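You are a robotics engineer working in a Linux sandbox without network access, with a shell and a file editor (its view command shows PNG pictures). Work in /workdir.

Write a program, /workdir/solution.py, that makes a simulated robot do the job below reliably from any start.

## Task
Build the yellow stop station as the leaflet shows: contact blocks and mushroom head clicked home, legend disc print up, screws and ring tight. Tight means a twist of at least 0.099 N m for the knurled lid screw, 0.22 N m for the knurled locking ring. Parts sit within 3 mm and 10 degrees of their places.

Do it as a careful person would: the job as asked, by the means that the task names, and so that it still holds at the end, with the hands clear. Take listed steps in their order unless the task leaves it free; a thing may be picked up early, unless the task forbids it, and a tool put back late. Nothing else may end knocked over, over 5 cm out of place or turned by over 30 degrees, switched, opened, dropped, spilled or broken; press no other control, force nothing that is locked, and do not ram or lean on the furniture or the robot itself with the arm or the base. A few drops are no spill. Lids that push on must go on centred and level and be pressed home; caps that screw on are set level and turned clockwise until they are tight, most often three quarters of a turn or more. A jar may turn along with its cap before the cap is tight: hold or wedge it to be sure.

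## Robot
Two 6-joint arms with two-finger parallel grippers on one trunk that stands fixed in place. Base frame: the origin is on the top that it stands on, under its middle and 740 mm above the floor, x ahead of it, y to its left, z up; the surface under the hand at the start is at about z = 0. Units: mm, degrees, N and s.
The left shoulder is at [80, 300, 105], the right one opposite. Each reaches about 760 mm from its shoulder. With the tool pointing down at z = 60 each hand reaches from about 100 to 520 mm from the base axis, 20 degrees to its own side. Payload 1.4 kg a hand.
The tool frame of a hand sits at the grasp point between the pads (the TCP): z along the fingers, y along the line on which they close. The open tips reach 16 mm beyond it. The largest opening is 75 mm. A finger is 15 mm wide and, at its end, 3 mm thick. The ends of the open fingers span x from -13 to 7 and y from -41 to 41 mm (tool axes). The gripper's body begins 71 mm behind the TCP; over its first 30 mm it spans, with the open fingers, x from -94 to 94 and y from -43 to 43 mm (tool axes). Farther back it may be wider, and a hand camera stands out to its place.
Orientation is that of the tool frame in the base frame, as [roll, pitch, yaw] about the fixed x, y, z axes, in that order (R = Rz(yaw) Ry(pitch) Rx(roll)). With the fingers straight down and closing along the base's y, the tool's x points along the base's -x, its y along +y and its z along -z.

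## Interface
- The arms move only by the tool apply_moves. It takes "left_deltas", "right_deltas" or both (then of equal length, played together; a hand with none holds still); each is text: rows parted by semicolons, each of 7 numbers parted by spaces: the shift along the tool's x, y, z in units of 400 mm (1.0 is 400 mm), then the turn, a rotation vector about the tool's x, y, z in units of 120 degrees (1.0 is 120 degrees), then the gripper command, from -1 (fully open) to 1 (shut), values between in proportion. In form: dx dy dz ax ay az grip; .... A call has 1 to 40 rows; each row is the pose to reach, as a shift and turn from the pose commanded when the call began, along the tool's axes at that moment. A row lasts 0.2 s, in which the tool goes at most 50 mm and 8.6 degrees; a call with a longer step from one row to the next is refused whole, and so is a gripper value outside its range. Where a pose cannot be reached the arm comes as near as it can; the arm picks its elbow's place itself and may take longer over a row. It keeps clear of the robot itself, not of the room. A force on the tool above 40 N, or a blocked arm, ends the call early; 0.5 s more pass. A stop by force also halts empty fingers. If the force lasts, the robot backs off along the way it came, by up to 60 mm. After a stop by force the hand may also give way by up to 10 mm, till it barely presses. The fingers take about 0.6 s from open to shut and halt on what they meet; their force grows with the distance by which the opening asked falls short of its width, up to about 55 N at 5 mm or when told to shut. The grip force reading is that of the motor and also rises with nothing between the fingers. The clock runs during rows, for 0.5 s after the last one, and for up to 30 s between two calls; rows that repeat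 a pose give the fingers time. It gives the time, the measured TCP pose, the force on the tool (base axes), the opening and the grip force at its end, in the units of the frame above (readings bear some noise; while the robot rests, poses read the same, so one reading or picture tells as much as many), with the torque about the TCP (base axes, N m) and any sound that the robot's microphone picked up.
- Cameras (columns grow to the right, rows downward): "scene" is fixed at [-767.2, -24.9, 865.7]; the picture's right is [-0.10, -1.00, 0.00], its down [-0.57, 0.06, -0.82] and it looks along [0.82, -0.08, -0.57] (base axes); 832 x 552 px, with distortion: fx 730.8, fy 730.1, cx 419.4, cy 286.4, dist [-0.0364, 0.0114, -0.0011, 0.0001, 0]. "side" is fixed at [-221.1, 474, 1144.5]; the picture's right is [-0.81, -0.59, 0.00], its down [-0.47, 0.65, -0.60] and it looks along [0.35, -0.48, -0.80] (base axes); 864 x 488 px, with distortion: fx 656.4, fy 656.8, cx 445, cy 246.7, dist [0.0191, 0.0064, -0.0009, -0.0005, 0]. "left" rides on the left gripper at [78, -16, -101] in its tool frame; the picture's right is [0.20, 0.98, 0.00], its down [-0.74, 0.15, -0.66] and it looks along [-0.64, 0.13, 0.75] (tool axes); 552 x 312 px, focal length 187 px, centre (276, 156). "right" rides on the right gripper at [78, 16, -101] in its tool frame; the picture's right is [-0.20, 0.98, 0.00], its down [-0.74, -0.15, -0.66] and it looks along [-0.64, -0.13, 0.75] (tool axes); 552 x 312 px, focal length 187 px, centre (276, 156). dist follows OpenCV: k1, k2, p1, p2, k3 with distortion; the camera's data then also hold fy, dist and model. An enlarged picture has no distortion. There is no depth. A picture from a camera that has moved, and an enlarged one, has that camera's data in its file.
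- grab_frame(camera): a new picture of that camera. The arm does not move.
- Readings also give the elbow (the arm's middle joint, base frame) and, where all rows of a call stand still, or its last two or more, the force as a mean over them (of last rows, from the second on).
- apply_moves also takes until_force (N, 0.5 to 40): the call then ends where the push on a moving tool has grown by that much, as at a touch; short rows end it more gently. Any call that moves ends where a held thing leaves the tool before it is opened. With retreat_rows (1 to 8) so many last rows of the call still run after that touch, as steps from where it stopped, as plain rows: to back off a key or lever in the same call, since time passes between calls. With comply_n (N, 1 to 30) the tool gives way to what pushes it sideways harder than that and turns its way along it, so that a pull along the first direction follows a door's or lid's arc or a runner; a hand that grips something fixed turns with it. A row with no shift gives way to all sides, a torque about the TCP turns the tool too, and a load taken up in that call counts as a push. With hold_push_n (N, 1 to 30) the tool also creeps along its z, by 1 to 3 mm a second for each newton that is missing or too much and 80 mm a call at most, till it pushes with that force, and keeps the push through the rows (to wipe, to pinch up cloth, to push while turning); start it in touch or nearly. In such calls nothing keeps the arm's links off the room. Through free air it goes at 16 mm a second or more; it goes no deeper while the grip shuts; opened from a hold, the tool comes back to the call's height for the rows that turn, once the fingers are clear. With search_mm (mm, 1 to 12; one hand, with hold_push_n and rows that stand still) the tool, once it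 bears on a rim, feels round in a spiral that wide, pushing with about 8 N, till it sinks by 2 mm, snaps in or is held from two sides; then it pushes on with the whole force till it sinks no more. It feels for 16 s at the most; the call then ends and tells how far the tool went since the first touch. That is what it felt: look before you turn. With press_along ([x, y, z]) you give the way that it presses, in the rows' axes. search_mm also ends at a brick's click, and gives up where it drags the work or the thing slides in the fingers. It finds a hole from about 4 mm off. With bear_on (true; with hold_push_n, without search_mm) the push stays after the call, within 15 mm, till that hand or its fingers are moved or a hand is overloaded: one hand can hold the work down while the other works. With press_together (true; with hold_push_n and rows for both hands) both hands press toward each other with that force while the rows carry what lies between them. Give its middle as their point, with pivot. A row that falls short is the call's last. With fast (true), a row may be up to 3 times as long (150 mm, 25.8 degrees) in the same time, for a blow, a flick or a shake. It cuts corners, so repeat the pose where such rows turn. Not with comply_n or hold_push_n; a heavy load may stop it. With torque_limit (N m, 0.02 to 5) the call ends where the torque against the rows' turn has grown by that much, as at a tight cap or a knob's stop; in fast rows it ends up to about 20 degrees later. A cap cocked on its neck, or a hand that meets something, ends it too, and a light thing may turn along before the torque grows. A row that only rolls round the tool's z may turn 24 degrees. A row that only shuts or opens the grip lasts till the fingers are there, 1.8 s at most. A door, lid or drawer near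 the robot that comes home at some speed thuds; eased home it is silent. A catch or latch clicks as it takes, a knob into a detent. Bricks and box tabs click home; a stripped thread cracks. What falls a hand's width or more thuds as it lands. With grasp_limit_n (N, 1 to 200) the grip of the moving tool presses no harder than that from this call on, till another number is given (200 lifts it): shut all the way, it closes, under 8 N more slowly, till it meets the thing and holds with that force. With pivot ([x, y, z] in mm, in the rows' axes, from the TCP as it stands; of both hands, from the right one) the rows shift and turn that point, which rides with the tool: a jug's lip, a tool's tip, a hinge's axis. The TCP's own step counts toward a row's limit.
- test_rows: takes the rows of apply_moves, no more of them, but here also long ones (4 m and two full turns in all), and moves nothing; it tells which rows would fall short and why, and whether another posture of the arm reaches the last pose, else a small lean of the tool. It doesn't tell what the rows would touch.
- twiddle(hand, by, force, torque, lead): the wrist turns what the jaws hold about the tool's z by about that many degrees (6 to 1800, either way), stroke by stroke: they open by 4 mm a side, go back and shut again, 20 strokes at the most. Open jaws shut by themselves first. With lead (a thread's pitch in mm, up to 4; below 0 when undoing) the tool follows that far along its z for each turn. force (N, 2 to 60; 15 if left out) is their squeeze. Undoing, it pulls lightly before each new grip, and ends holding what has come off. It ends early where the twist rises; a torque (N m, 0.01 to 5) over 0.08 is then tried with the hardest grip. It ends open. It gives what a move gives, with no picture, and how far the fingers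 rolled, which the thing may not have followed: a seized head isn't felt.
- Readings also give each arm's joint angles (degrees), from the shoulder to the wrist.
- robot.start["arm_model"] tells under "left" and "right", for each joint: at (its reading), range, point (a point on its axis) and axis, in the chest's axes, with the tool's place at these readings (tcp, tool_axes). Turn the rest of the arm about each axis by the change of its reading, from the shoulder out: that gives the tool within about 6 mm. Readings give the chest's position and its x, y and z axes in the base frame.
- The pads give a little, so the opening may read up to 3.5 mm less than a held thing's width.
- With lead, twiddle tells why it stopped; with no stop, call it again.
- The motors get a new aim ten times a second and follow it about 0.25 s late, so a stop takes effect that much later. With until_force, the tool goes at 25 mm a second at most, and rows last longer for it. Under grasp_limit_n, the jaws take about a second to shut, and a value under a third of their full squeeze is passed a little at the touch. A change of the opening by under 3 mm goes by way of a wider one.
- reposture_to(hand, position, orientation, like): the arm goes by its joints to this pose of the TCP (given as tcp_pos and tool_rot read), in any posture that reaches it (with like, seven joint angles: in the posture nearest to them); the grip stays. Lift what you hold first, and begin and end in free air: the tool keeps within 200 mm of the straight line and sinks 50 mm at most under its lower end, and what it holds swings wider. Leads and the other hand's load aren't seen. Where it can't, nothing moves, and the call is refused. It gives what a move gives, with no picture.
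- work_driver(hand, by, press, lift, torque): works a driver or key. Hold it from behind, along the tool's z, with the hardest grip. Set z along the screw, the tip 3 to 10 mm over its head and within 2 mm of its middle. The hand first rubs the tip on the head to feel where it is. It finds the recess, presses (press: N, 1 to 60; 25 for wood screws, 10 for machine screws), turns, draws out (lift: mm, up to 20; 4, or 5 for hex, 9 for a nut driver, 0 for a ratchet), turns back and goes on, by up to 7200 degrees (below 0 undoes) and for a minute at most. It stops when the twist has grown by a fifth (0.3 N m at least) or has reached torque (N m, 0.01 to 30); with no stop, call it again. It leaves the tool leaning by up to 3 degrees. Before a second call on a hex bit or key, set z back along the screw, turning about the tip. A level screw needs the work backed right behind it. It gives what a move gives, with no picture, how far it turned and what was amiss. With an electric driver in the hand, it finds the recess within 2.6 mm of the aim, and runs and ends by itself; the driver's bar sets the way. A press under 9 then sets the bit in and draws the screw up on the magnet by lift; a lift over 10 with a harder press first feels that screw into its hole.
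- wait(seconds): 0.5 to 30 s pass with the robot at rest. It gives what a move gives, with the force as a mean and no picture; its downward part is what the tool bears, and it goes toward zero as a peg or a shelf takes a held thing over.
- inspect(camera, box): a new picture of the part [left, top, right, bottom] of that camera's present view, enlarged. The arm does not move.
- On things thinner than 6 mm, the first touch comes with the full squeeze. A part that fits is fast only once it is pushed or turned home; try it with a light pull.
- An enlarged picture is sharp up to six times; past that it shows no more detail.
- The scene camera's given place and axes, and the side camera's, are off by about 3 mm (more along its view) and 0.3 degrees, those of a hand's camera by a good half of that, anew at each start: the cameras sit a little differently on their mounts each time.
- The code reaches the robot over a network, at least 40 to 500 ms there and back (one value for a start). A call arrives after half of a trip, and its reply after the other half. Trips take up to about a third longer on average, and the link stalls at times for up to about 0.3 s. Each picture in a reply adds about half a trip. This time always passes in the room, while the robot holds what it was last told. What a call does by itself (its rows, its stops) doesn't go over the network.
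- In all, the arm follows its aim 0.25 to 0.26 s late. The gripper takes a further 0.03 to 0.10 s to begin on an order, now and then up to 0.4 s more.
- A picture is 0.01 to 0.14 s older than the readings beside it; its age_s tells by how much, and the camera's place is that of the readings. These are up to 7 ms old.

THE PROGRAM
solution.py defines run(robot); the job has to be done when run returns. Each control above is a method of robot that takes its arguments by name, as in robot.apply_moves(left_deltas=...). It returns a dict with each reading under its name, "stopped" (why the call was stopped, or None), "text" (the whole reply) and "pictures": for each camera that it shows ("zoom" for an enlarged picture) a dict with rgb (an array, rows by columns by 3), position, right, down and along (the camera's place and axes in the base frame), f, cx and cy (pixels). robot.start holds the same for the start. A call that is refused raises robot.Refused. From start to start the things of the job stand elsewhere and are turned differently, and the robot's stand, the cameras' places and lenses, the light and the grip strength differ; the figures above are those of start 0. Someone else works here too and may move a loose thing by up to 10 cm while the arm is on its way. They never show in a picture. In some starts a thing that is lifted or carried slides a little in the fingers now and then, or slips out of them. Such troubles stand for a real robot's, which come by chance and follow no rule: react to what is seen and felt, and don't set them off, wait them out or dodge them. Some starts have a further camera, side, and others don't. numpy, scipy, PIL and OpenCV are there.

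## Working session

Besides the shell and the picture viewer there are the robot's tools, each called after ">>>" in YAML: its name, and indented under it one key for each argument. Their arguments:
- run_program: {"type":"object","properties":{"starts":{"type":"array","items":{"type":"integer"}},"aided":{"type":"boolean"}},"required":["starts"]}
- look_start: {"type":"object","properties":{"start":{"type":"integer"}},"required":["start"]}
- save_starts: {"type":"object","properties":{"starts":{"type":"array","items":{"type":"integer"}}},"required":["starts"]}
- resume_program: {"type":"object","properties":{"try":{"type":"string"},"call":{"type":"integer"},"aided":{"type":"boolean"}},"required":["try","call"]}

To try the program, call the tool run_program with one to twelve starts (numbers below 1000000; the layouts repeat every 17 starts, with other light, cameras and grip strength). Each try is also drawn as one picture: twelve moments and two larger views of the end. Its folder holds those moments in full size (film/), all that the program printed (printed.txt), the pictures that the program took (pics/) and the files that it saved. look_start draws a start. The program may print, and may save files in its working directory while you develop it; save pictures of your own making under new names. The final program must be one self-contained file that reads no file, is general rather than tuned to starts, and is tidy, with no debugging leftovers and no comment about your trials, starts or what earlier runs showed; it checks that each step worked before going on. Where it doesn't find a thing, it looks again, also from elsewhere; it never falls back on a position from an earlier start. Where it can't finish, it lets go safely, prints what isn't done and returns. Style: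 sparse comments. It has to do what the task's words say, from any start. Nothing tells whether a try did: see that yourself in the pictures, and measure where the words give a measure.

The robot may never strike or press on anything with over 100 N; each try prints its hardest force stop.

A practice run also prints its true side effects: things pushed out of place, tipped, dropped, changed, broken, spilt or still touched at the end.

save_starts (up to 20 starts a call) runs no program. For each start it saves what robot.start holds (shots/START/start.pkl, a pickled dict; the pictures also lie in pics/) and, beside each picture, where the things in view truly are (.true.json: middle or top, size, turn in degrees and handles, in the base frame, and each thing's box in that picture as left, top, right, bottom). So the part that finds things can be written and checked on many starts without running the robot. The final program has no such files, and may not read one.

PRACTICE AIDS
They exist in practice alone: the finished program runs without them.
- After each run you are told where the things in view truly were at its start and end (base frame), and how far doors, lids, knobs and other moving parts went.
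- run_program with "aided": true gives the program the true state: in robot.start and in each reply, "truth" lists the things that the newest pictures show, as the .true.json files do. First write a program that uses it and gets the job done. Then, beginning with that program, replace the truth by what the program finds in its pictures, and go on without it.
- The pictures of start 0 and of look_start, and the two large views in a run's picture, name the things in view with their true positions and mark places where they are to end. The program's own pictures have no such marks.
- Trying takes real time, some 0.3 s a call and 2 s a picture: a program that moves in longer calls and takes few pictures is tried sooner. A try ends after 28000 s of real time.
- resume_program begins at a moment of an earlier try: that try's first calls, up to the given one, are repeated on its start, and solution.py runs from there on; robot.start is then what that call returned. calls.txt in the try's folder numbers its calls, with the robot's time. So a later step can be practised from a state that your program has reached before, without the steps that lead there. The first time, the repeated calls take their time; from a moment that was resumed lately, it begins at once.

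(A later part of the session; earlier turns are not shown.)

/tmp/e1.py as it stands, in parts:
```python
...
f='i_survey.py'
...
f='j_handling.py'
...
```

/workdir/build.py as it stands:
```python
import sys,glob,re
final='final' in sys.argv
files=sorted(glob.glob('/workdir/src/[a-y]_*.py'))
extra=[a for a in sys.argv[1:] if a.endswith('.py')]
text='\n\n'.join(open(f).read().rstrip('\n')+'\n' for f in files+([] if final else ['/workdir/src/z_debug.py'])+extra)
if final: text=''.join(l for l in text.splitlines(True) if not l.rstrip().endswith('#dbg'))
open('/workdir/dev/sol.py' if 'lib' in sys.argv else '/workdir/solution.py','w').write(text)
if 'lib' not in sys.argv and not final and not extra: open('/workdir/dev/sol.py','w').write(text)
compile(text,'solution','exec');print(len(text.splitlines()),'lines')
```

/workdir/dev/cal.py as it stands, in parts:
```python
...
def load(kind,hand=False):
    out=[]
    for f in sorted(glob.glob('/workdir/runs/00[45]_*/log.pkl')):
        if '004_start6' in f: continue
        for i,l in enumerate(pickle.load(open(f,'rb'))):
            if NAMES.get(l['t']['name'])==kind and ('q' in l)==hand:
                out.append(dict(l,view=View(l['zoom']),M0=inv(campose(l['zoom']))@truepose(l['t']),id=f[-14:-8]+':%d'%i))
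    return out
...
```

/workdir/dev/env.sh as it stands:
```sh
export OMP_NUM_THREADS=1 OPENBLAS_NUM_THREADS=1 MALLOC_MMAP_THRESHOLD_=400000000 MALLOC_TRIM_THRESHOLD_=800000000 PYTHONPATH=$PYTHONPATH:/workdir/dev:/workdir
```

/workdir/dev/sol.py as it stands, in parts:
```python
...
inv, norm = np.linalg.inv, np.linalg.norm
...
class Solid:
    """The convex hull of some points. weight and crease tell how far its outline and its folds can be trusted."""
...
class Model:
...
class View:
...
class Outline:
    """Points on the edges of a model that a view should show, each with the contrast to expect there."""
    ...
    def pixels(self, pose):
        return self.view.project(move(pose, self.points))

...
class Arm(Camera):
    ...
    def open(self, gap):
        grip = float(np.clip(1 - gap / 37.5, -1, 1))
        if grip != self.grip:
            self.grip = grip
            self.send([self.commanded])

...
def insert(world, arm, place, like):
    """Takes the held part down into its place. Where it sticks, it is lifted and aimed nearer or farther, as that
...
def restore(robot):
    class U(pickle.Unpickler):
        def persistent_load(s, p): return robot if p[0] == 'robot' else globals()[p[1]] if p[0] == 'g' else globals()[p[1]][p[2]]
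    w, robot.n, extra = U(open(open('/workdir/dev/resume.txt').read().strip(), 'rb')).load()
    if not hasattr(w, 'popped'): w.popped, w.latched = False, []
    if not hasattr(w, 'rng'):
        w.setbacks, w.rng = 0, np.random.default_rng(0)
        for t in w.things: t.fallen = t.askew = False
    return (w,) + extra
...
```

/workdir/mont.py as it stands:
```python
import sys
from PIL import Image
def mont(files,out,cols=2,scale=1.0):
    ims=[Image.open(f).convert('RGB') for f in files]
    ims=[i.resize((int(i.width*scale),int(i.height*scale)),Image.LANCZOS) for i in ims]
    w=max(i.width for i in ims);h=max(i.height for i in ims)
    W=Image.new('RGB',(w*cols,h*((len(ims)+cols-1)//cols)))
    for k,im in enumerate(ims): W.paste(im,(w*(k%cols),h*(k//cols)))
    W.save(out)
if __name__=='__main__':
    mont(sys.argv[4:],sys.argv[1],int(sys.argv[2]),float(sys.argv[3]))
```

```bash
cd /workdir; cat src/h_search.py src/i_survey.py
```

```text
# ---------------------------------------------------------------------------------------------- finding things

LEAFLET_PRINT = [(153, 0, 235), (-48, 0, 143), (-149, 0, 138), (56, 0, 111), (-100, 0, 61), (102, 0, 48)]  # yellow
HUES = dict(red="red", green="green", yellow="yellow", brass="yellow", lemon="yellow")
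CELL = 3.0
CELLS = np.stack(np.meshgrid(np.arange(-120, 780, CELL), np.arange(-750, 750, CELL)), -1)


def table_tone(view, eye):
    """The features of the table, which is the bluest large surface."""
    f = view.sample_at(move(inv(eye), np.insert(CELLS[50:-50:3, 40:-60:3], 2, 0, -1)), view.features, np.nan)
    f = f[~np.isnan(f[..., 0])] if np.isfinite(f[..., 0]).sum() > 50 else view.features[::8, ::8].reshape(-1, 3)
    f = f[f[:, 0] >= np.percentile(f[:, 0], 30)]
    warmth = f[:, 1] + f[:, 2]
    return np.median(f[warmth < np.percentile(warmth, 15) + 0.1], 0)


def colour_classes(view, tone):
    light, a, b = np.moveaxis(view.features - tone, -1, 0)
    plain, grey = (abs(a - 0.1) < 0.35) & (abs(b - 0.15) < 0.45), 1.9 * a + 2.7 * b
    light = light - np.percentile(np.r_[light[plain & (grey < 0.3) & (light > -0.7)], 0], 60)
    grey, dim = np.clip(grey / 0.5 - 0.3, 0, 1), np.clip(-light / 0.5 - 0.3, 0, 1)
    maps = dict(red=(a > 0.7) & (a > 0.95 * b), yellow=(b > 0.65) & (a < 0.95 * b) & (a > -0.3), green=a < -0.45,
                dark=plain * np.clip(-light / 0.4 - 1.4, 0, 1), drab=plain * np.maximum(dim, 0.7 * grey),
                grey=plain * grey * (light > -0.6), table=plain * (grey < 0.7) * (dim < 0.7))
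    return {name: image.astype(np.float32) for name, image in maps.items()}


def overview(camera):
    view = camera.shoot()
    camera.tone = table_tone(view, camera.eye)
    return view, colour_classes(view, camera.tone)


def leaflet_pose(cameras):
    """Searches the pose in which the leaflet's print and its lower edge match what the cameras show."""
    spots = move(LEAFLET_BOARD, LEAFLET_PRINT)
    sheet = move(LEAFLET_BOARD, [(x, 0, z) for x in (-200, -20, 200) for z in (12, 90, 190)])
    front = np.array([(x, -112, 0) for x in (-205, -100, 0, 100, 205)])
    sights = [(*overview(camera), inv(camera.eye)) for camera in cameras]

    def match(x, y, yaw, blur):
        poses, scores = shift(x, y) @ turn("z", yaw), []
        for view, maps, seen in sights:
            maps = cv2.GaussianBlur(np.dstack([maps["yellow"], maps["table"]]), (0, 0), blur)
            on, beside, ahead = (view.sample_at(move(seen @ poses, p), maps, 0) for p in (spots, sheet, front))
            scores.append(np.sqrt(on[..., 0]).mean(1) - beside.sum(2).mean(1) / 2 + ahead[..., 1].mean(1) / 3)
        return np.array(scores)

    guesses = np.array([(r * np.cos(a), r * np.sin(a), np.degrees(a) - 90 + turned) for r in range(360, 800, 20)
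                        for a in np.arange(-0.9, 0.9, 20 / r) for turned in range(-70, 71, 7)])
    for step, blur in ((8, 7), (3, 4), (1, 2.5)):
        best = guesses[(np.maximum(match(*guesses.T, blur), 0)**2).sum(0).argmax()]
        guesses = best + np.array(list(itertools.product(range(-3, 4), repeat=3))) * [step, step, step / 3]
    log("  leaflet", best, match(*best[:, None], 2.5).ravel())  #dbg
    return shift(*best[:2]) @ turn("z", best[2]) if match(*best[:, None], 2.5).max() > 0.72 else None


def holder_pose(cameras, disc):
    """The pose of the holder under the disc in which its top covers least of what looks like table."""
    poses = shift(*disc.pose[:2, 3]) @ turn("z", np.arange(0, 360, 2)) @ inv(PEG)
    top, score = [(x, y, 18) for x in range(-75, 10, 6) for y in (-16, -8, 0, 8, 16)], 0
    for camera in cameras:
        view, maps = overview(camera)
        score += view.sample_at(move(inv(camera.eye) @ poses, top), maps["drab"] - maps["table"], 0).mean(1)
    return poses[score.argmax()]


def worth_a_look(world, points):
    """Which points of the table the hands can reach and nothing fixed stands on."""
    x, y, _ = np.moveaxis(points, -1, 0)
    fine = (np.hypot(x - 60, abs(y) - 300) < 720) & (np.hypot(x, y) > 62) & (x > -60)
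    fine &= (abs(x - 55) > 42) | (abs(abs(y) - 300) > 105)
    if not world.station.lost:
        fine &= norm(points - world.station.middle, axis=-1) < 560
    if not world.leaflet.lost:
        along, behind, _ = np.moveaxis(move(inv(world.leaflet.pose), points), -1, 0)
        fine &= behind < np.where(abs(along) < 210, -85, 80)
    return fine


def hidden(camera, spot):
    """Whether the robot itself stands in the way to a spot."""
    eye = camera.eye[:3, 3]
    balls = [(move(MAST[2].pose, np.outer(range(-300, 260, 30), [0, 0, 1])), np.full(19, 28))]
    for arm in camera.world.arms:
        centres, radii = arm_balls(arm, arm.joints[None], arm.gap)
        balls.append((centres[0, :4], radii[:4]) if arm is camera else (centres[0], radii))
    centres, radii = (np.concatenate(column) for column in zip(*balls))
    share = np.clip((centres - eye) @ (spot - eye) / norm(spot - eye)**2, 0, 1)
    return (norm(eye + np.outer(share, spot - eye) - centres, axis=1) < 0.8 * radii).any()


def likely_spots(camera, view, maps, kind, fallen):
    """Places with a patch of the kind's colour and size that no known thing accounts for, the likeliest first."""
    world, (colour, material, height, radius) = camera.world, kind.sign
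    points = np.insert(CELLS, 2, height, -1)
    patch, table = (view.sample_at(move(inv(camera.eye), points), maps[name], 0) for name in (colour, "table"))
    inner, outer = (cv2.GaussianBlur(patch, (0, 0), k * radius / CELL) for k in (0.6, 1.5))
    floor = 0.6 * (norm(points - world.station.middle, axis=2) < 120) if fallen and not world.station.lost else 0
    score = (inner - outer) * np.clip(cv2.GaussianBlur(table, (0, 0), 2 * radius / CELL) * 4 - 0.8, floor, 1)
    size = int(2 * radius / CELL) | 1
    peaks = (score > (0.04 if kind is RING else 0.12)) & (score == cv2.dilate(score, np.ones((size, size))))
    spots = points[peaks][np.argsort(-score[peaks])]
    vague = [thing for thing in world.known() if thing.kind.sign and camera.doubt(thing) > 2.5]
    for spot in spots[worth_a_look(world, spots)]:
        ground = camera.behind(spot, *vague)[1]
        apart = HUES.get(ground) != HUES.get(material) or ground == "steel"
        if (ground == "table" or fallen and apart and ground != "finger") and not hidden(camera, spot):
            yield spot


def silhouette(kind, pixels, size, band):
    """A template that weighs the patch of the kind's colour against a band round it."""
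    image = np.zeros(size, np.uint8)
    for solid, corners in zip(kind.model.solids, np.split(pixels, kind.model.firsts)):
        if solid.weight > 0:
            hull = cv2.convexHull(np.int32(corners * 8))
            cv2.fillConvexPoly(image, hull, 1 + (solid.material == kind.sign.material), shift=3)
    patch = np.float32(image == 2)
    rim = cv2.dilate(patch, np.ones((2 * band + 1,) * 2)) * (image == 0)
    return patch / (patch.sum() + 1) - rim / (rim.sum() + 1)


def hunches(camera, view, maps, kind, spot, rests):
    """Poses near a spot in which the kind's silhouette covers its colour well, each with its score and rest."""
    (colour, _, _, radius), eye, seen = kind.sign, camera.eye, inv(camera.eye)
    scale = view.focal / move(seen, [spot])[0, 2]
    shrink = min(1.0, (0.7 if radius > 20 else 1.4) / scale)
    reach, half = (int(scale * shrink * mm) for mm in (20 + 0.5 * radius, 1.5 * (kind.model.size + 5)))
    centre = view.project(move(seen, [spot]))[0]
    image = cv2.warpAffine(cv2.GaussianBlur(maps[colour], (0, 0), 0.4 / shrink),
                           np.c_[shrink * np.eye(2), half + reach - shrink * centre], (2 * (half + reach),) * 2)

    def aimed(pose, pixel):
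        middle, way = move(pose, [kind.model.middle])[0], eye[:3, :3] @ view.rays([pixel])[0]
        return shift(*eye[:3, 3] + way * (middle[2] - eye[2, 3]) / way[2] - middle) @ pose

    for rest in rests:
        found = []
        for pose in kind.yaws(rest, 15) @ rest:
            pixels = (view.project(move(seen @ aimed(pose, centre), kind.model.points)) - centre) * shrink + half
            template = silhouette(kind, np.clip(pixels, -999, 999), (2 * half, 2 * half), max(2, int(4 * scale * shrink)))
            _, score, _, corner = cv2.minMaxLoc(cv2.matchTemplate(image, template, cv2.TM_CCORR))
            found.append((score, aimed(pose, centre + (np.array(corner) - reach) / shrink), rest))
        scores = np.array([score for score, _, _ in found])
        peaks = (scores >= np.roll(scores, 1)) & (scores >= np.roll(scores, -1)) & (scores > 0.2)
        yield from (found[k] for k in np.flatnonzero(peaks))


def identify(camera, view, maps, kind, spot, others, fallen=False):
    """How a kind of thing near a spot explains the view best: a merit up to 1, its pose, and its rest if it has one."""
    def judge(score, pose, rest, doubt, handicap):
        guess, doubt = inv(camera.eye) @ pose, doubt + camera.belief.predict(camera.terms(pose))
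        fit = Fit(view, kind.model, guess, doubt, others, guess)
        fit = fit if rest is not None else Fit(view, kind.model, fit.pose, doubt, others, fit.pose)
        debug_hunch(view, kind, score, fit, camera.eye)  #dbg
        cover = min(score / (0.8 if kind.sign.material in HUES else 0.5), 1)
        seen = fit.support > 0.55 and fit.length > 2.2 * kind.model.size
        return seen * ((2 * fit.support + cover) / 3 - handicap), camera.eye @ fit.pose, rest

    def best(rests, count):
        return sorted(hunches(camera, view, maps, kind, spot, rests), key=lambda hunch: -hunch[0])[:count]

    verdicts = [(0, None, None)]
    for number, rest in enumerate(kind.rests[:None if fallen else 1]):
        verdicts += [judge(score, pose, rest, spread(pose, 3, 1.5, 0.5, 8), 0.02 * (number > 0))
                     for score, pose, _ in best([rest], 4)]
    if fallen and max(merit for merit, _, _ in verdicts) < 0.88:
        floor = max(camera.behind(spot, *(t for t in camera.world.things if t.kind is kind))[0][2], 0)
        verdicts += [judge(score, pose, None, spread(pose, 4, 8, 12, 12), 0.1)
                     for score, pose, _ in best(kind.tumbles(floor if floor < 100 else 0), 12)]
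    return max(verdicts, key=lambda verdict: verdict[0])


def levelled(kind, pose, rest):
    """The nearest pose in which a kind of thing lies in that rest."""
    pose = max(pose @ kind.turns, key=lambda M: M[2, :3] @ rest[2, :3]) @ inv(rest)
    return shift(*pose[:2, 3]) @ turn("z", np.degrees(np.arctan2(pose[1, 0], pose[0, 0]))) @ rest


def nearest_like(kind, pose, reference):
    return max(pose @ kind.turns, key=lambda M: np.trace(inv(M) @ reference))


def recognise(camera, kind, spot):
    """Takes a close picture of a spot. If a thing of that kind is there, it is measured and returned."""
    world, view = camera.world, camera.shoot_at([spot], 25 + kind.model.size)
    things = [t for t in world.things if t.kind is kind and not t.hand]
    near = [t for t in things if not t.lost and norm((t.middle - spot)[:2]) < 3 * camera.doubt(t) + 25]
    lost = sorted((t for t in things if t.lost), key=lambda t: not t.fallen)
    maps, others = colour_classes(view, camera.tone), camera.around(*near)
    merit, pose, rest = identify(camera, view, maps, kind, spot, others, any(t.fallen for t in near or lost))
    debug_recognise(camera, view, kind, spot, others, pose, merit, rest)  #dbg
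    rivals = [other for other in (HEAD, RED_BLOCK) if other is not kind and kind.sign.colour == "red"]
    if merit < 0.7 or any(identify(camera, view, maps, other, spot, others)[0] > merit for other in rivals):
        return None
    middle = move(pose, [kind.model.middle])[0]
    near = [t for t in near if norm((t.middle - middle)[:2]) < 3 * camera.doubt(t) + 20]
    thing = min(near, key=lambda t: norm(t.middle - middle), default=lost[0] if lost else None)
    if thing is None or Space(world, world.arms[0], [thing]).distance(middle[None], np.zeros(1))[0] < 0:
        return None
    guess = pose if rest is None else levelled(kind, pose, rest)
    if not thing.lost:
        guess = nearest_like(kind, guess, thing.pose)
        error = untwist(inv(guess) @ thing.pose)
        alike = norm(error[3:]) < 25 and (rest is None) == thing.askew and abs(guess[2, 3] - thing.pose[2, 3]) < 15
        if alike and camera.measure(view, thing, nearest_like(kind, pose, guess)):
            return thing
        thing.lose()
    guess = guess if thing.last is None else nearest_like(kind, guess, thing.last)
    thing.put(guess, spread(guess, 40, *((20, 15) if rest is None else (0.2, 0.1)), 20), askew=rest is None)
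    if camera.measure(view, thing, nearest_like(kind, pose, guess)):
        return thing
    thing.anchor = None
    return None


def scan(camera, misses=None):
    """Forgets the things that the camera shows to be gone, and looks for those that are missing.
    misses gathers where a kind was sought in vain, so that further scans get on to other spots."""
    world, (view, maps), misses = camera.world, overview(camera), [] if misses is None else misses
    for thing in world.known():
        if thing.kind.sign and thing.kind is not RING and not thing.hand:
            points = thing.middle + (3 * camera.doubt(thing) + 6) * (np.indices((7, 7, 7)).reshape(3, 1, -1).T / 3 - 1)
            if view.sample_at(move(inv(camera.eye), points), maps["table"], 0).min() > 0.9:
                log("  GONE", thing.kind.name, thing.middle, camera.name)  #dbg
                thing.lose()
    for kind in dict.fromkeys(thing.kind for thing in world.things if thing.kind.sign):
        things, tries = [t for t in world.things if t.kind is kind and not t.hand], 3
        spots = likely_spots(camera, view, maps, kind, any(t.lost and t.fallen for t in things))
        while tries and any(t.lost or camera.doubt(t) > 2.5 for t in things):
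            spot = next(spots, None)
            if spot is None:
                break
            eyes = [eye for other, place, eye in misses if other is kind and norm(place - spot) < 15]
            if len(eyes) < 3 and all(norm(eye - camera.eye[:3, 3]) > 40 for eye in eyes):
                if recognise(camera, kind, spot) is None:
                    misses.append((kind, spot, camera.eye[:3, 3]))
                    tries -= 1
# ---------------------------------------------------------------------------------------------- looking round

PARTS = [BASE, LID, DISC, HEAD, RED_BLOCK, RED_BLOCK, GREEN_BLOCK, SCREW, SCREW, GROMMET, GROMMET, RING]
LOOKOUTS = np.array([(0, -15, 100, 85, 90, 0), (0, 8, 78, 80, 90, 0), (0, 25, 55, 75, 90, 0), (0, -5, 98, 87, 90, 100),
                     (0, -5, 98, 87, 90, -100)], float)
SWING = np.eye(6)[0]


class World:
    def __init__(self, robot):
        self.robot, self.belief = robot, Belief()
        self.arms = [Arm(self, side) for side in ("right", "left")]
        self.fixed = [Camera(self, name) for name in ("scene", "side") if name in robot.start["pictures"]]
        self.things = [Thing(self.belief, kind) for kind in PARTS + [HOLDER, LEAFLET]]
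        self.station, self.holder, self.leaflet = self.things[0], self.things[-2], self.things[-1]
        self.ground = [SHOULDER[arm.name][:2] for arm in self.arms] + [np.zeros(2)]
        self.visited = [arm_balls(arm, arm.joints[None], arm.gap) for arm in self.arms]
        self.filled, self.latched, self.popped = [], [], False
        self.setbacks, self.rng = 0, np.random.default_rng(0)

    def whims(self, shape):
        """Random costs that grow while a step keeps failing, so that it is tried in other ways."""
        return 1.5 * min(self.setbacks, 4) * self.rng.random(shape)

    def known(self):
        return [thing for thing in self.things if not thing.lost]

    def other(self, arm):
        return self.arms[arm is self.arms[0]]

    @property
    def nearest_arm(self):
        return min(self.arms, key=lambda arm: norm(self.station.middle - SHOULDER[arm.name]))


def find_leaflet(world, cameras):
    """Places the leaflet, and a wall behind it that keeps the arms from going further than where they began."""
    pose = leaflet_pose(cameras)
    if pose is not None:
        back = max([85] + [(move(inv(pose), balls[0])[:, 1] + radii).max() + 3 for balls, radii in world.visited])
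        world.leaflet.put(pose, np.eye(6))
        world.leaflet.bodies = LEAFLET.bodies + [slab(-900, 900, back, 500, 0, 900)]
    return pose is not None


def park(arm):
    """Tucks an arm in, then swings it as far aside as there is known to be room."""
    swings = np.arange(30, -31, -6) * np.sign(SHOULDER[arm.name][1])
    goals = TUCKED + np.outer(np.r_[arm.joints[0], swings], SWING)
    room = Space(arm.world, arm).clearance(goals, arm.gap)
    aside = goals[1 + room[1:].argmax()]
    if abs(arm.joints - aside).max() > 7:
        if room[0] > 10 and abs(arm.joints - goals[0]).max() > 7:
            arm.travel(goals[0])
        if not arm.world.leaflet.lost:
            arm.travel(aside)


def sight(arm, q, points):
    """How well the hand camera would show each point from each posture, from 0 to 1."""
    tools = np.array([arm.pose_at(joints) for joints in q])
    X = move(inv(tools @ arm.bracket), points)
    u, v = np.moveaxis(arm.whole.project(X) / arm.whole.size * 2 - 1, -1, 0)
    return (abs(u) < 0.85) * (v > -0.85) * (v < np.where(abs(u) < 0.5, -0.15, 0.5)) * np.exp(-norm(X, axis=2) / 350)


def lookouts(world, points, count):
    """Moves the hands to one posture after another that shows most of the points not seen yet, and yields them."""
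    wanted, shapes = np.ones(len(points)), [TUCKED] if world.leaflet.lost else LOOKOUTS
    postures = np.array([q + swing * SWING for q in shapes for swing in range(-90, 91, 15)])
    for _ in range(count):
        gains = np.array([sight(arm, postures, points) * (1 if arm.met else 0.4) for arm in world.arms])
        for arm, gain in zip(world.arms, gains):
            gain[Space(world, arm).clearance(postures, 75, arm.cargo) < 18] = 0
            gain[(postures[:, 0] * np.sign(SHOULDER[arm.name][1]) > 0) & world.leaflet.lost] = 0
        side, k = np.unravel_index((gains @ wanted).argmax(), gains.shape[:2])
        if not gains[side, k].any():
            return
        wanted *= 1 - np.minimum(2.2 * gains[side, k], 0.9)
        world.arms[side].travel(postures[k], 75)
        yield world.arms[side]


def search(world, things):
    """Looks from one place after another, first where they were last, until the things are found."""
    def stations():
        yield from world.fixed
        for thing in things:
            if thing.lost and thing.last is not None:
                yield from lookouts(world, np.indices((5, 5, 1)).reshape(3, -1).T * 45.0 - [90, 90, 0]
                                    + [*thing.last[:2, 3], 10], 2)
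        points = np.insert(CELLS[::12, ::12].reshape(-1, 2), 2, 10, 1)
        for k, arm in enumerate(lookouts(world, points[worth_a_look(world, points)], 10)):
            yield from [arm] + (world.fixed if k % 3 == 0 else [])

    cameras, misses = stations(), []
    while any(thing.lost for thing in things):
        camera = next(cameras, None)
        if camera is None:
            for thing in things:
                thing.fallen |= thing.lost and bool(thing.kind.grasps)
            return False
        scan(camera, misses)
    return True


def find_station(world):
    if not search(world, [world.station]):
        raise Trouble("the base is not to be seen")


def vantages(arm, point, stands):
    """Moves the hand to look down on a point from some sides and heights, as far as it can, and yields it each time."""
    out = point - SHOULDER[arm.name]
    for yaw, height in stands:
        poses = np.array([shift(*point) @ shift(z=height) @ turn("z", np.degrees(np.arctan2(out[1], out[0])))
                          @ turn("y", 180 - lean) @ turn("z", -yaw) @ shift(z=-back)
                          for back in (0, 60) for lean in (15, 30, 45, 60)])
        q = arm.joints_for(poses)
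        q = q[((q > LOWEST + 2) & (q < HIGHEST - 2)).all(1)]
        q = q[Space(arm.world, arm).clearance(q, arm.gap, arm.cargo) > 15]
        if len(q):
            arm.travel(q[0])
            yield arm


def meet(world, arm):
    """Learns an arm's errors by looking at its fingers, and at the station from several sides."""
    station = world.station
    park(world.other(arm))
    for gap in (75, 40):
        arm.open(gap)
        arm.find_fingers()
    above = station.pose[:3, 3] + [0, 0, station.model.points[:, 2].max() / 2]
    for _ in vantages(arm, above, ((0, 130), (60, 100), (-60, 100), (0, 80))):
        arm.met |= arm.measure(arm.view_of(station, border=25 + 2 * arm.doubt(station)), station)
        scan(arm)
        if station.lost:
            break
    if not arm.met:
        raise Trouble(f"the {arm.name} hand doesn't see the base")


def find_holder(world):
    """Places the holder under the disc that lies on its peg."""
    holder, disc = world.holder, next((t for t in world.known() if t.kind is DISC and not t.hand), None)
    if disc is None or abs(disc.pose[2, 3] - DISC.rests[0][2, 3]) > 5 or disc.fallen:
        return
    if holder.lost or norm((holder.pose @ PEG - disc.pose)[:2, 3]) > 10:
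        holder.anchor = None
        cameras = world.fixed + list(lookouts(world, [disc.middle], 1))
        pose = holder_pose(cameras, disc)
        holder.put(pose, spread(pose, 2, 0.2, 0.1, 3))
        poses, views = pose @ PEG @ turn("z", np.arange(-18, 19, 4)) @ inv(PEG), [c.view_of(holder, border=30) for c in cameras]
        support, pose = max((camera.best_of(view, holder, poses, spread(pose, 3, 2, 0.5, 2))
                             for camera, view in zip(cameras, views)), key=lambda fit: fit[0])
        if support > HOLDER.least:
            holder.put(levelled(HOLDER, pose, np.eye(4)), spread(pose, 2, 0.2, 0.1, 3))


def survey(world):
    """Finds what stands on the table. Parts that stay missing are sought again when their turn comes."""
    find_leaflet(world, world.fixed)
    for camera in world.fixed:
        scan(camera)
    for arm in world.arms:
        arm.open(10)
        park(arm)
    find_station(world)
    meet(world, world.nearest_arm)
    ahead = [(x, y, 150) for x in (450, 550, 650) for y in range(-100, 200, 50)]
    if world.leaflet.lost and not any(find_leaflet(world, world.fixed + [hand]) for hand in lookouts(world, ahead, 5)):
        raise Trouble("the leaflet is not to be seen")
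    search(world, [thing for thing in world.things if thing.kind.sign])
    find_holder(world)
    world.ground += [thing.pose[:2, 3] for thing in world.known()]
```

```bash
cd /workdir; cat dev/S.sh; dev/S.sh 1111 150 | head -70; dev/S.sh 1107 150 | head -70; ls runs/041_start1114/dump | wc -l; du -sh runs/041*
```

```text
#!/bin/bash
# S.sh start : events only
d=$(ls -d /workdir/runs/*_start$1 | tail -1)
grep 'TROUBLE\|SOUND\|lowered\|  table\|STOP.*force\|BAD\|held.*LOOSE\|END\|CRASH\|wring\|  height' $d/log.txt | sed 's/stopped in row//; s/  */ /g; s/\[ /[/g' | cut -c1-${2:-120}
 SOUND right 189.0 ['heard: snap']
 lowered 0 [-0.15 0.03 0.22 -0.2 -0.27 -0.06] True
 SOUND right 302.1 ['heard: snap']
 lowered 0 [0.19 -0.17 0.38 -0.14 0.01 0.18] True
 SOUND right 382.8 ['heard: snap']
 lowered 0 [-0.52 0.02 -0.64 0.06 0.03 -0.16] True
 lowered 11.5 [-0.5 -0.05 11.68 -0.27 0.13 0.05] False
 height grommet 0.85 [-0.05 -0.12 0.18 0.22 -0.22 -0.04]
 height grommet 0.86 [0.28 -0.08 1.17 0.28 0.66 -0.12]
 lowered 11.5 [-0.05 -0.08 13.22 0.16 0.16 0.02] False
 height grommet 0.92 [0.39 -0.16 0.74 -0.21 1.24 -0.28]
 height grommet 0.93 [0.43 -0.24 0.57 -0.22 1.25 -0.24]
 fit135 right lid(held) ok LOOSE s=0.86 z=0.5 len=366 [0.62 0.57 0.01 0.82 -0.82 -0.53] ERR -2.3 0.9 -0.2 tilt 1.3/0 DEPTH 146 -0.1 +-0.6
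 lowered 0 [0.48 0.97 -0.04 0.86 -0.86 -0.31] False
 table 3 -0.3713251782211824
 table 3 -1.405566373584053
 lowered 25.6 [-0.05 -2.2 33.54 -1.08 0.23 0.04] False
 lowered 25.6 [-0.36 -3.97 34.1 -1.96 0.27 -0.24] False
 lowered 25.6 [-0.18 0.02 24.93 -0.24 0.05 -0.31] False
 lowered 14 [1.05 -0.94 13.33 0.21 0.05 1.61] False
 height screw 0.64 [-0.02 -0.19 3.92 0.22 0.61 -0.06]
 wring [0.02 0.14 0.09 0.07 0.1 0.1 0.11 0.12 0.24 0.19 0.16 0.23] z 93.6
 height screw 0.77 [0.33 0.26 1.5 -0.08 -0.09 0.02]
 fit179 right screw(held) ok LOOSE s=0.79 z=1.0 len=69 [-0.78 -0.28 0.49 -2.34 5.9 0. ] ERR -1.9 1.1 1.8 tilt 90.7/91 DEPTH 122 +0.9 +-1.3
 table 3 -0.13941505622131523
 fit190 right screw(held) ok LOOSE s=0.86 z=1.1 len=103 [0.76 0.24 -0.21 -1.54 -0.07 -0. ] ERR 0.6 -0.9 0.9 tilt 1.2/0 DEPTH 139 +0.3 +-1.7
 lowered 25.6 [-1.3 -0.97 25.97 -0.28 0.19 -0.27] False
 fit196 right screw(held) ok LOOSE s=0.78 z=0.7 len=66 [-0.69 -0.44 0.25 -0.16 -0.9 -0. ] ERR -1.0 -0.9 0.6 tilt 0.7/2 DEPTH 139 +0.3 +-1.9
 lowered 14 [-1.47 -1.05 14.11 -0.58 0.61 -0.02] False
 height screw 0.56 [-0.17 -0.08 3.55 -0.1 0.06 -0.04]
 wring [0.02 0.24 0.17 0.14 0.15 0.09 0.18 0.22 0.2 0.22] z 94.4
 height screw 0.89 [-0.46 0.86 3.54 -0.25 0.34 -0.07]
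 lowered 7.5 [0.23 0.31 7.02 0.04 0.06 -0.06] False
 height legend disc 0.95 [0.26 0.07 1.67 0.66 0.07 0.03]
 table 3 -0.8255858752548999
 lowered 9.5 [-0.25 0.19 9.67 -0.22 0.25 0.08] False
 wring [0.02 0.06 0.13 0.12 0.22 0.17 0.18 0.21 0.27 0.29 0.3 0.29 0.39] z 95.6
 height ring 0.60 [0.01 0.28 1.61 -0.45 -0.04 0.05]
 SOUND right 1569.2 ['heard: snap']
 lowered 0 [-0.18 -0.22 0.13 0.1 -0.49 -0.06] True
END 11 t=1583 cpu 201 rss 207
 fit027 right red block(held) ok LOOSE s=0.78 z=0.4 len=171 [-1.18 -0.24 0.09 -0.35 0.84 -0.32] ERR -1.6 0.8 1.0 tilt 0.6/0 DEPTH 146 -0.7 +-1.2
 SOUND right 107.2 ['heard: snap']
 fit039 right red block(held) ok LOOSE s=0.85 z=1.0 len=124 [3.8 -0.11 0.71 -0.12 -5.77 -0.52] ERR -0.4 0.7 2.3 tilt 5.6/0 DEPTH 146 +0.4 +-1.3
 lowered 0 [2.63 -0.17 1.52 -0.25 -5.67 -0.93] True
 fit045 right green block(held) ok LOOSE s=0.75 z=1.1 len=173 [-0.46 0.81 -0.2 1.3 0.6 0.9 ] ERR -0.8 1.1 0.3 tilt 1.5/0 DEPTH 146 -1.0 +-1.3
 fit049 right green block(held) ok LOOSE s=0.75 z=1.0 len=108 [3.39 -0.46 0.9 -0.79 -5.33 0.19] ERR -0.1 1.6 1.0 tilt 5.2/1 DEPTH 147 +0.2 +-1.7
 SOUND right 157.8 ['heard: snap']
 lowered 0 [3.74 0.51 0.13 0.21 -1.2 0.32] True
 SOUND right 205.7 ['heard: snap']
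 lowered 0 [0.76 0.07 -0.66 0.15 -0.08 -0.34] True
 fit077 right grommet(held) ok LOOSE s=0.84 z=0.2 len=34 [-0.47 0.03 -0.29 -0.05 0.28 0.05] ERR -0.5 0.5 -1.1 tilt 0.3/0 DEPTH 142 -3.1 +-4.4
 lowered 11.5 [0. 0.03 10.37 -0. 0.15 0.09] False
 height grommet 0.78 [-0.39 0.09 1.09 -0.13 -1.19 -0.22]
 height grommet 0.77 [-0.06 0.06 0.01 -0.19 -0.23 -0.2 ]
 fit090 right grommet(held) ok LOOSE s=0.76 z=0.5 len=86 [-0.38 0.16 -0.1 0.37 2.16 0.49] ERR -0.8 0.3 0.1 tilt 2.2/0 DEPTH 142 -1.5 +-2.1
 lowered 11.5 [-0.75 0.03 10.84 0.07 0.06 -0.25] False
 height grommet 0.88 [-0.2 -0.2 0.38 -0.25 -0.14 0.01]
 height grommet 0.87 [-0.22 -0.14 0.29 -0.19 -0.2 0.14]
 fit103 right lid(held) ok LOOSE s=0.62 z=1.8 len=376 [1.75 -0.31 -4.24 -0.32 -0.37 0.38] ERR -2.3 0.9 1.1 tilt 0.8/1 DEPTH 148 +2.1 +-0.6
 fit109 right lid(held) ok LOOSE s=0.82 z=0.8 len=378 [3.37 0.52 -0.13 0.63 -4.62 0.38] ERR -1.7 0.9 0.3 tilt 3.8/3 DEPTH 148 +0.4 +-0.6
 lowered 0 [0.29 0.26 2.62 -0.86 3.57 0.65] False
 lowered 0 [-0.11 -0. -0.51 0.11 0.42 -0.26] False
 table 3 0.5580432837495479
 table 3 3.887489714813631
 lowered 25.6 [0.3 -0.64 25.78 0.08 0.03 0.09] False
 lowered 14 [0.65 -0.98 14.28 0.2 0.13 0.09] False
 height screw 0.65 [0.16 0.09 1.69 0.31 0.29 -0.13]
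 wring [0.08 0.15 0.17 0.09 0.12 0.14 0.21 0.13 0.23 0.21] z 93.3
 height screw 0.82 [-0.14 -0.02 1.5 -0.96 0.77 0.05]
 table 3 -0.49490787108818957
 table 3 0.34581490584397123
 lowered 25.6 [-0.18 0.04 24.65 0.61 0.39 0.36] False
 lowered 14 [0.02 -0.58 13.81 -0.02 -0.01 0. ] False
 height screw 0.60 [-0.18 -0.16 1.7 0.08 0.39 0.01]
 wring [0.05 0.09 0.17 0.09 0.11 0.15 0.13 0.22 0.11 0.15 0.17 0.21 0.21 0.21] z 93.8
 height screw 0.83 [-0.03 0.29 0.76 0.49 -1.11 0.01]
 lowered 7.5 [0.83 -0.28 6.93 -0.18 -0.15 0.02] False
 height legend disc 0.96 [0.01 0.2 1.99 -0.01 0.58 -0.02]
 table 3 -0.6813932166874519
 table 3 -0.8490202093030046
 fit195 right ring(held) ok LOOSE s=0.64 z=0.8 len=102 [-1.14 0.29 -0.48 0.89 4.71 0. ] ERR -2.0 -2.0 -0.5 tilt 4.0/1 DEPTH 138 -1.9 +-2.0
 fit201 right ring(held) BAD s=0.43 z=0.4 len=107 [0.04 -0.02 0.03 -0.06 -0.3 0. ] ERR -3.4 -2.7 0.1 tilt 0.4/3 DEPTH 138 -2.3 +-2.0
 lowered 9.5 [0. 0.57 10.18 -0.08 -0.34 -0.03] False
 wring [0.07 0.09 0.09 0.16 0.1 0.16 0.17 0.25 0.25 0.25 0.3 0.3 0.4 ] z 94.2
 height ring 0.62 [-0.29 -0.3 1.12 -0.08 -0.39 -0.01]
 fit228 right mushroom head(held) ok LOOSE s=0.81 z=0.7 len=110 [0.59 -0.29 -0.34 -1.57 -3.63 -0. ] ERR -3.5 -1.6 -0.7 tilt 3.7/0 DEPTH 139 +0.7 +-1.5
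 SOUND right 1065.2 ['heard: snap']
 lowered 0 [0.19 -0.44 -0.11 -0.07 0.02 0.5 ] True
END 11 t=1076 cpu 153 rss 202
297
445M	runs/041_start1107
450M	runs/041_start1111
387M	runs/041_start1114
```

```bash
cd /workdir; . dev/env.sh; rm -f dev/dump; python3 mont.py /tmp/m.png 2 1.4 runs/041_start1107/fits/{037,039,047,049}.jpg; python3 - <<'E'
import pickle
d=pickle.load(open('/workdir/runs/041_start1107/dump/039.pkl','rb'))
print(d['pic']['rgb'].shape, d['pic']['f'], d['truth'])
E
```

```text
(312, 552, 3) 455.5 [{'name': 'stop station base', 'centre': [330.0, -224.0, 24.0], 'size': [140.0, 120.0, 48.0], 'yaw': -124.0, 'tilt': 0, 'foot_top_z': [0.0, 48.0]}, {'name': 'cable grommet', 'centre': [426.0, -382.0, 10.0], 'size': [15.0, 21.0, 20.0], 'yaw': -119.0, 'tilt': 0, 'foot_top_z': [0.0, 20.0]}, {'name': 'cable grommet', 'centre': [281.0, -94.0, 10.0], 'size': [15.0, 21.0, 20.0], 'yaw': -173.0, 'tilt': 0, 'foot_top_z': [0.0, 20.0]}, {'name': 'stop station lid', 'centre': [202.0, -393.0, 30.0], 'size': [74.0, 72.0, 60.0], 'yaw': -73.0, 'tilt': 0, 'foot_top_z': [0.0, 60.0]}, {'name': 'legend disc', 'centre': [576.0, -313.0, 31.0], 'size': [57.0, 57.0, 2.0], 'yaw': -31.0, 'tilt': 0, 'foot_top_z': [30.0, 32.0]}, {'name': 'contact block', 'centre': [217.0, -32.0, 22.0], 'size': [12.0, 34.0, 44.0], 'yaw': -173.0, 'tilt': 0, 'foot_top_z': [0.0, 44.0]}, {'name': 'contact block', 'centre': [113.0, -76.0, 22.0], 'size': [12.0, 34.0, 44.0], 'yaw': -55.0, 'tilt': 0, 'foot_top_z': [0.0, 44.0]}, {'name': 'contact block', 'centre': [320.0, -238.0, 35.0], 'size': [12.0, 34.0, 44.0], 'yaw': -124.0, 'tilt': 0, 'foot_top_z': [13.0, 57.0]}, {'name': 'knurled lid screw', 'centre': [240.0, -154.0, 8.0], 'size': [16.0, 16.0, 48.0], 'yaw': 156.0, 'tilt': 90, 'foot_top_z': [0.0, 16.0]}, {'name':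 'knurled lid screw', 'centre': [453.0, -477.0, 8.0], 'size': [16.0, 16.0, 48.0], 'yaw': 23.0, 'tilt': 90, 'foot_top_z': [0.0, 16.0]}, {'name': 'knurled locking ring', 'centre': [617.0, -460.0, 5.0], 'size': [31.0, 31.0, 10.0], 'yaw': -3.0, 'tilt': 0, 'foot_top_z': [0.0, 10.0]}, {'name': 'mushroom head', 'centre': [157.0, -244.0, 11.0], 'size': [39.0, 39.0, 21.0], 'yaw': -30.0, 'tilt': 0, 'foot_top_z': [0.0, 21.0]}, {'name': 'screw holder', 'centre': [538.0, -290.0, 18.0], 'size': [160.0, 40.0, 35.0], 'yaw': -31.0, 'tilt': 0, 'foot_top_z': [0.0, 35.0]}, {'name': 'stop station leaflet', 'centre': [471.0, 21.0, 133.0], 'size': [420.0, 193.0, 265.0], 'yaw': -41.0, 'tilt': 0, 'foot_top_z': [0.0, 265.0]}]
```

View /tmp/m.png

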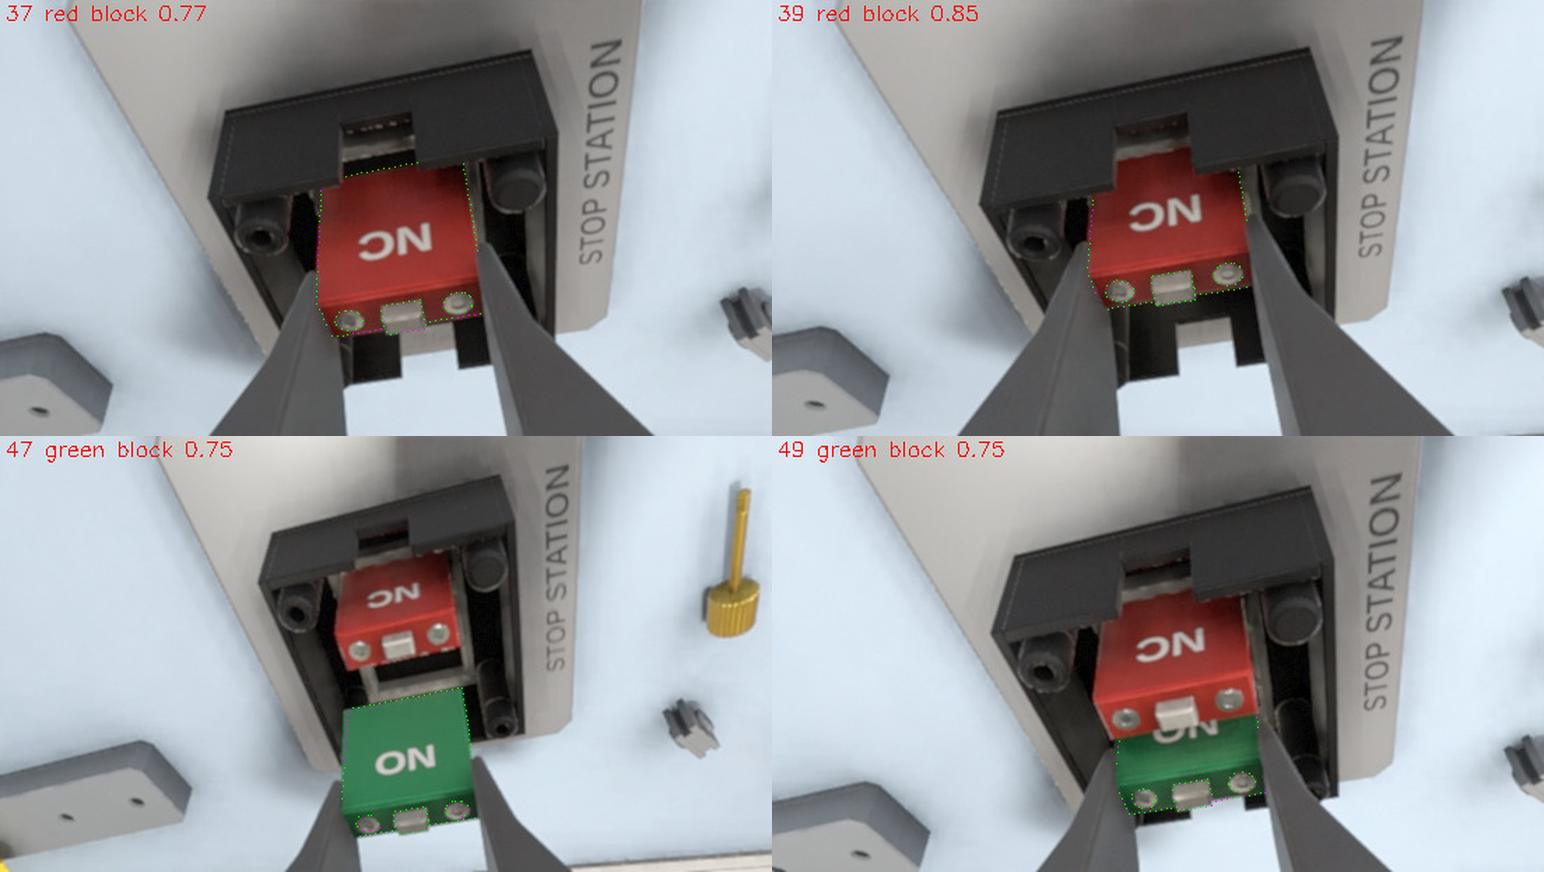

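```bash
cd /workdir; . dev/env.sh; cp -r src old/src_ctx7; python3 build.py lib >/dev/null; cat > dev/bench.py <<'E'
import sys, glob, pickle
sys.path.insert(0, '/workdir/dev')
from sol import *
import sol
_c = {}
def model(ser):
    key = (len(ser), float(sum(s[0].sum() for s in ser)), ser[0][1])
    if key not in _c: _c[key] = Model([Solid(*s) for s in ser])
    return _c[key]
def load(pattern='/workdir/runs/041_*/dump/*.pkl', f=lambda d: True):
    for p in sorted(glob.glob(pattern)):
        d = pickle.load(open(p, 'rb'))
        if not f(d): continue
        d['path'] = p.split('start')[1][:-4].replace('/dump', ''); d['model'] = model(d['model']); d['others'] = [(model(m), P) for m, P in d['others']]
        yield d
E
cat > /tmp/t1.py <<'E'
from bench import *
import matplotlib
E
cat > /tmp/t1.py <<'E'
from bench import *
# mean RGB profiles across block edges against light and dark ground
for d in load('/workdir/runs/041_*/dump/*.pkl', lambda d: d['held'] and d['name']=='red block'):
    v = View(d['pic']); P = inv(d['eye']) @ d['pose']
    if d['path'] not in ('1107/027','1107/037','1111/045'): 
        continue
    o = Outline(v, d['model'], P, d['others'], 4); px = o.pixels(P)
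    rgb = v.rgb.astype(np.float32)
    print(d['path'], v.focal)
    for k in range(0, len(px), 12):
        pts = (px[k] + np.arange(-5, 6)[:, None] * o.normals[k]).astype(np.float32)[None]
        prof = cv2.remap(rgb, pts[..., 0], pts[..., 1], cv2.INTER_LINEAR)[0]
        print(o.points[k], prof[:, 0].round().astype(int), prof[:, 1].round().astype(int))
E
PYTHONPATH=dev python3 /tmp/t1.py
```

```text
Traceback (most recent call last):
  File "/tmp/t1.py", line 1, in <module>
    from bench import *
  File "/workdir/dev/bench.py", line 3, in <module>
    from sol import *
  File "/workdir/dev/sol.py", line 12, in <module>
    import cv2
ModuleNotFoundError: No module named 'cv2'
```

```bash
cd /workdir; cat dev/env.sh; . dev/env.sh; PYTHONPATH=$PYTHONPATH:dev python3 /tmp/t1.py
```

```text
export OMP_NUM_THREADS=1 OPENBLAS_NUM_THREADS=1 MALLOC_MMAP_THRESHOLD_=400000000 MALLOC_TRIM_THRESHOLD_=800000000 PYTHONPATH=$PYTHONPATH:/workdir/dev:/workdir
1107/027 400.3
[ -5.82 -16.06   0.  ] [137 134 129 109  69  25   7   3   3   2   2] [38 41 50 50 31  6  0  1  2  2  3]
[-5.82  2.25  0.  ] [137 135 132 115  77  33  18  40  75 101 108] [ 33  36  42  43  28   7   7  36  70  95 102]
[ -5.82 -16.82   5.05] [141 141 137 132 117  77  42  29  26  25  27] [35 37 36 40 43 28 16 19 23 24 25]
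[ -5.82 -16.82  29.76] [138 139 136 132 122 103  79  86 105 110 109] [ 33  34  34  36  39  40  42  69  98 105 104]
[ 4.72  4.42 39.8 ] [ 57  56  56  53  48  65 122 177 193 193 191] [ 19  19  20  19  21  48 121 188 209 211 208]
[-5.82 16.82  6.27] [137 136 135 135 134 132 118  92  69  60  53] [33 32 32 32 34 42 51 53 51 52 48]
[-5.82 16.82 30.84] [137 136 137 139 137 123  95  69  54  50  52] [33 32 33 33 35 36 34 36 42 47 51]
[ 2.6   4.   40.33] [113 108 100  86  74  65  58  56  58  58  60] [108 103  93  77  60  42  26  19  18  17  18]
[-2.06  9.51 39.8 ] [89 89 91 91 83 69 61 64 67 70 75] [86 85 84 80 63 37 19 15 15 15 14]
[ -1.82 -13.73  39.8 ] [62 56 53 52 54 59 64 67 69 70 71] [59 51 44 35 23 15 12 11 10 10  9]
1107/037 460.2
[ -5.82 -10.87   0.  ] [54 53 50 42 30 16  8  6  6  5  7] [6 6 6 7 6 3 2 3 4 4 4]
[-5.82  4.99  0.  ] [41 38 35 30 22 12  5  3  2  3  3] [6 5 5 6 5 2 1 1 1 2 2]
[ -5.82 -16.82  21.52] [ 99 100  98  92  84  66  38  15   4   1   1] [23 24 24 24 26 22 10  1  0  0  1]
[  4.72 -12.89  39.8 ] [99 83 69 55 46 45 36 26 19 19 20] [91 69 49 28 17 20 19 18 16 18 19]
[ 4.72 10.89 39.8 ] [121 133 114  81  63  61  49  26  10   7   6] [115 125 103  62  37  35  29  14   5   5   5]
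[-5.82 16.82 16.3 ] [60 57 54 52 52 56 54 44 33 31 31] [ 9  9  7  7 12 27 38 37 29 28 28]
[ -1.76 -16.82  38.7 ] [70 68 63 57 51 49 46 47 48 52 52] [10 10 10 12 19 29 36 39 41 44 45]
[-2.6  -4.   42.64] [115 114 114 113 106  89  71  62  63  66  66] [107 106 107 106  97  74  43  24  19  19  19]
[ 1.62  4.   39.8 ] [141 139 130 111  87  69  62  62  64  65  65] [131 130 119  97  66  41  26  21  21  20  19]
[ 1.75 13.8  40.2 ] [70 73 78 82 83 70 52 41 42 43 45] [66 68 73 77 74 58 32 15 12 13 16]
[  0.79 -14.25  40.2 ] [60 57 51 49 52 53 52 51 49 46 41] [57 53 46 42 40 30 18 10  7  7 10]
```

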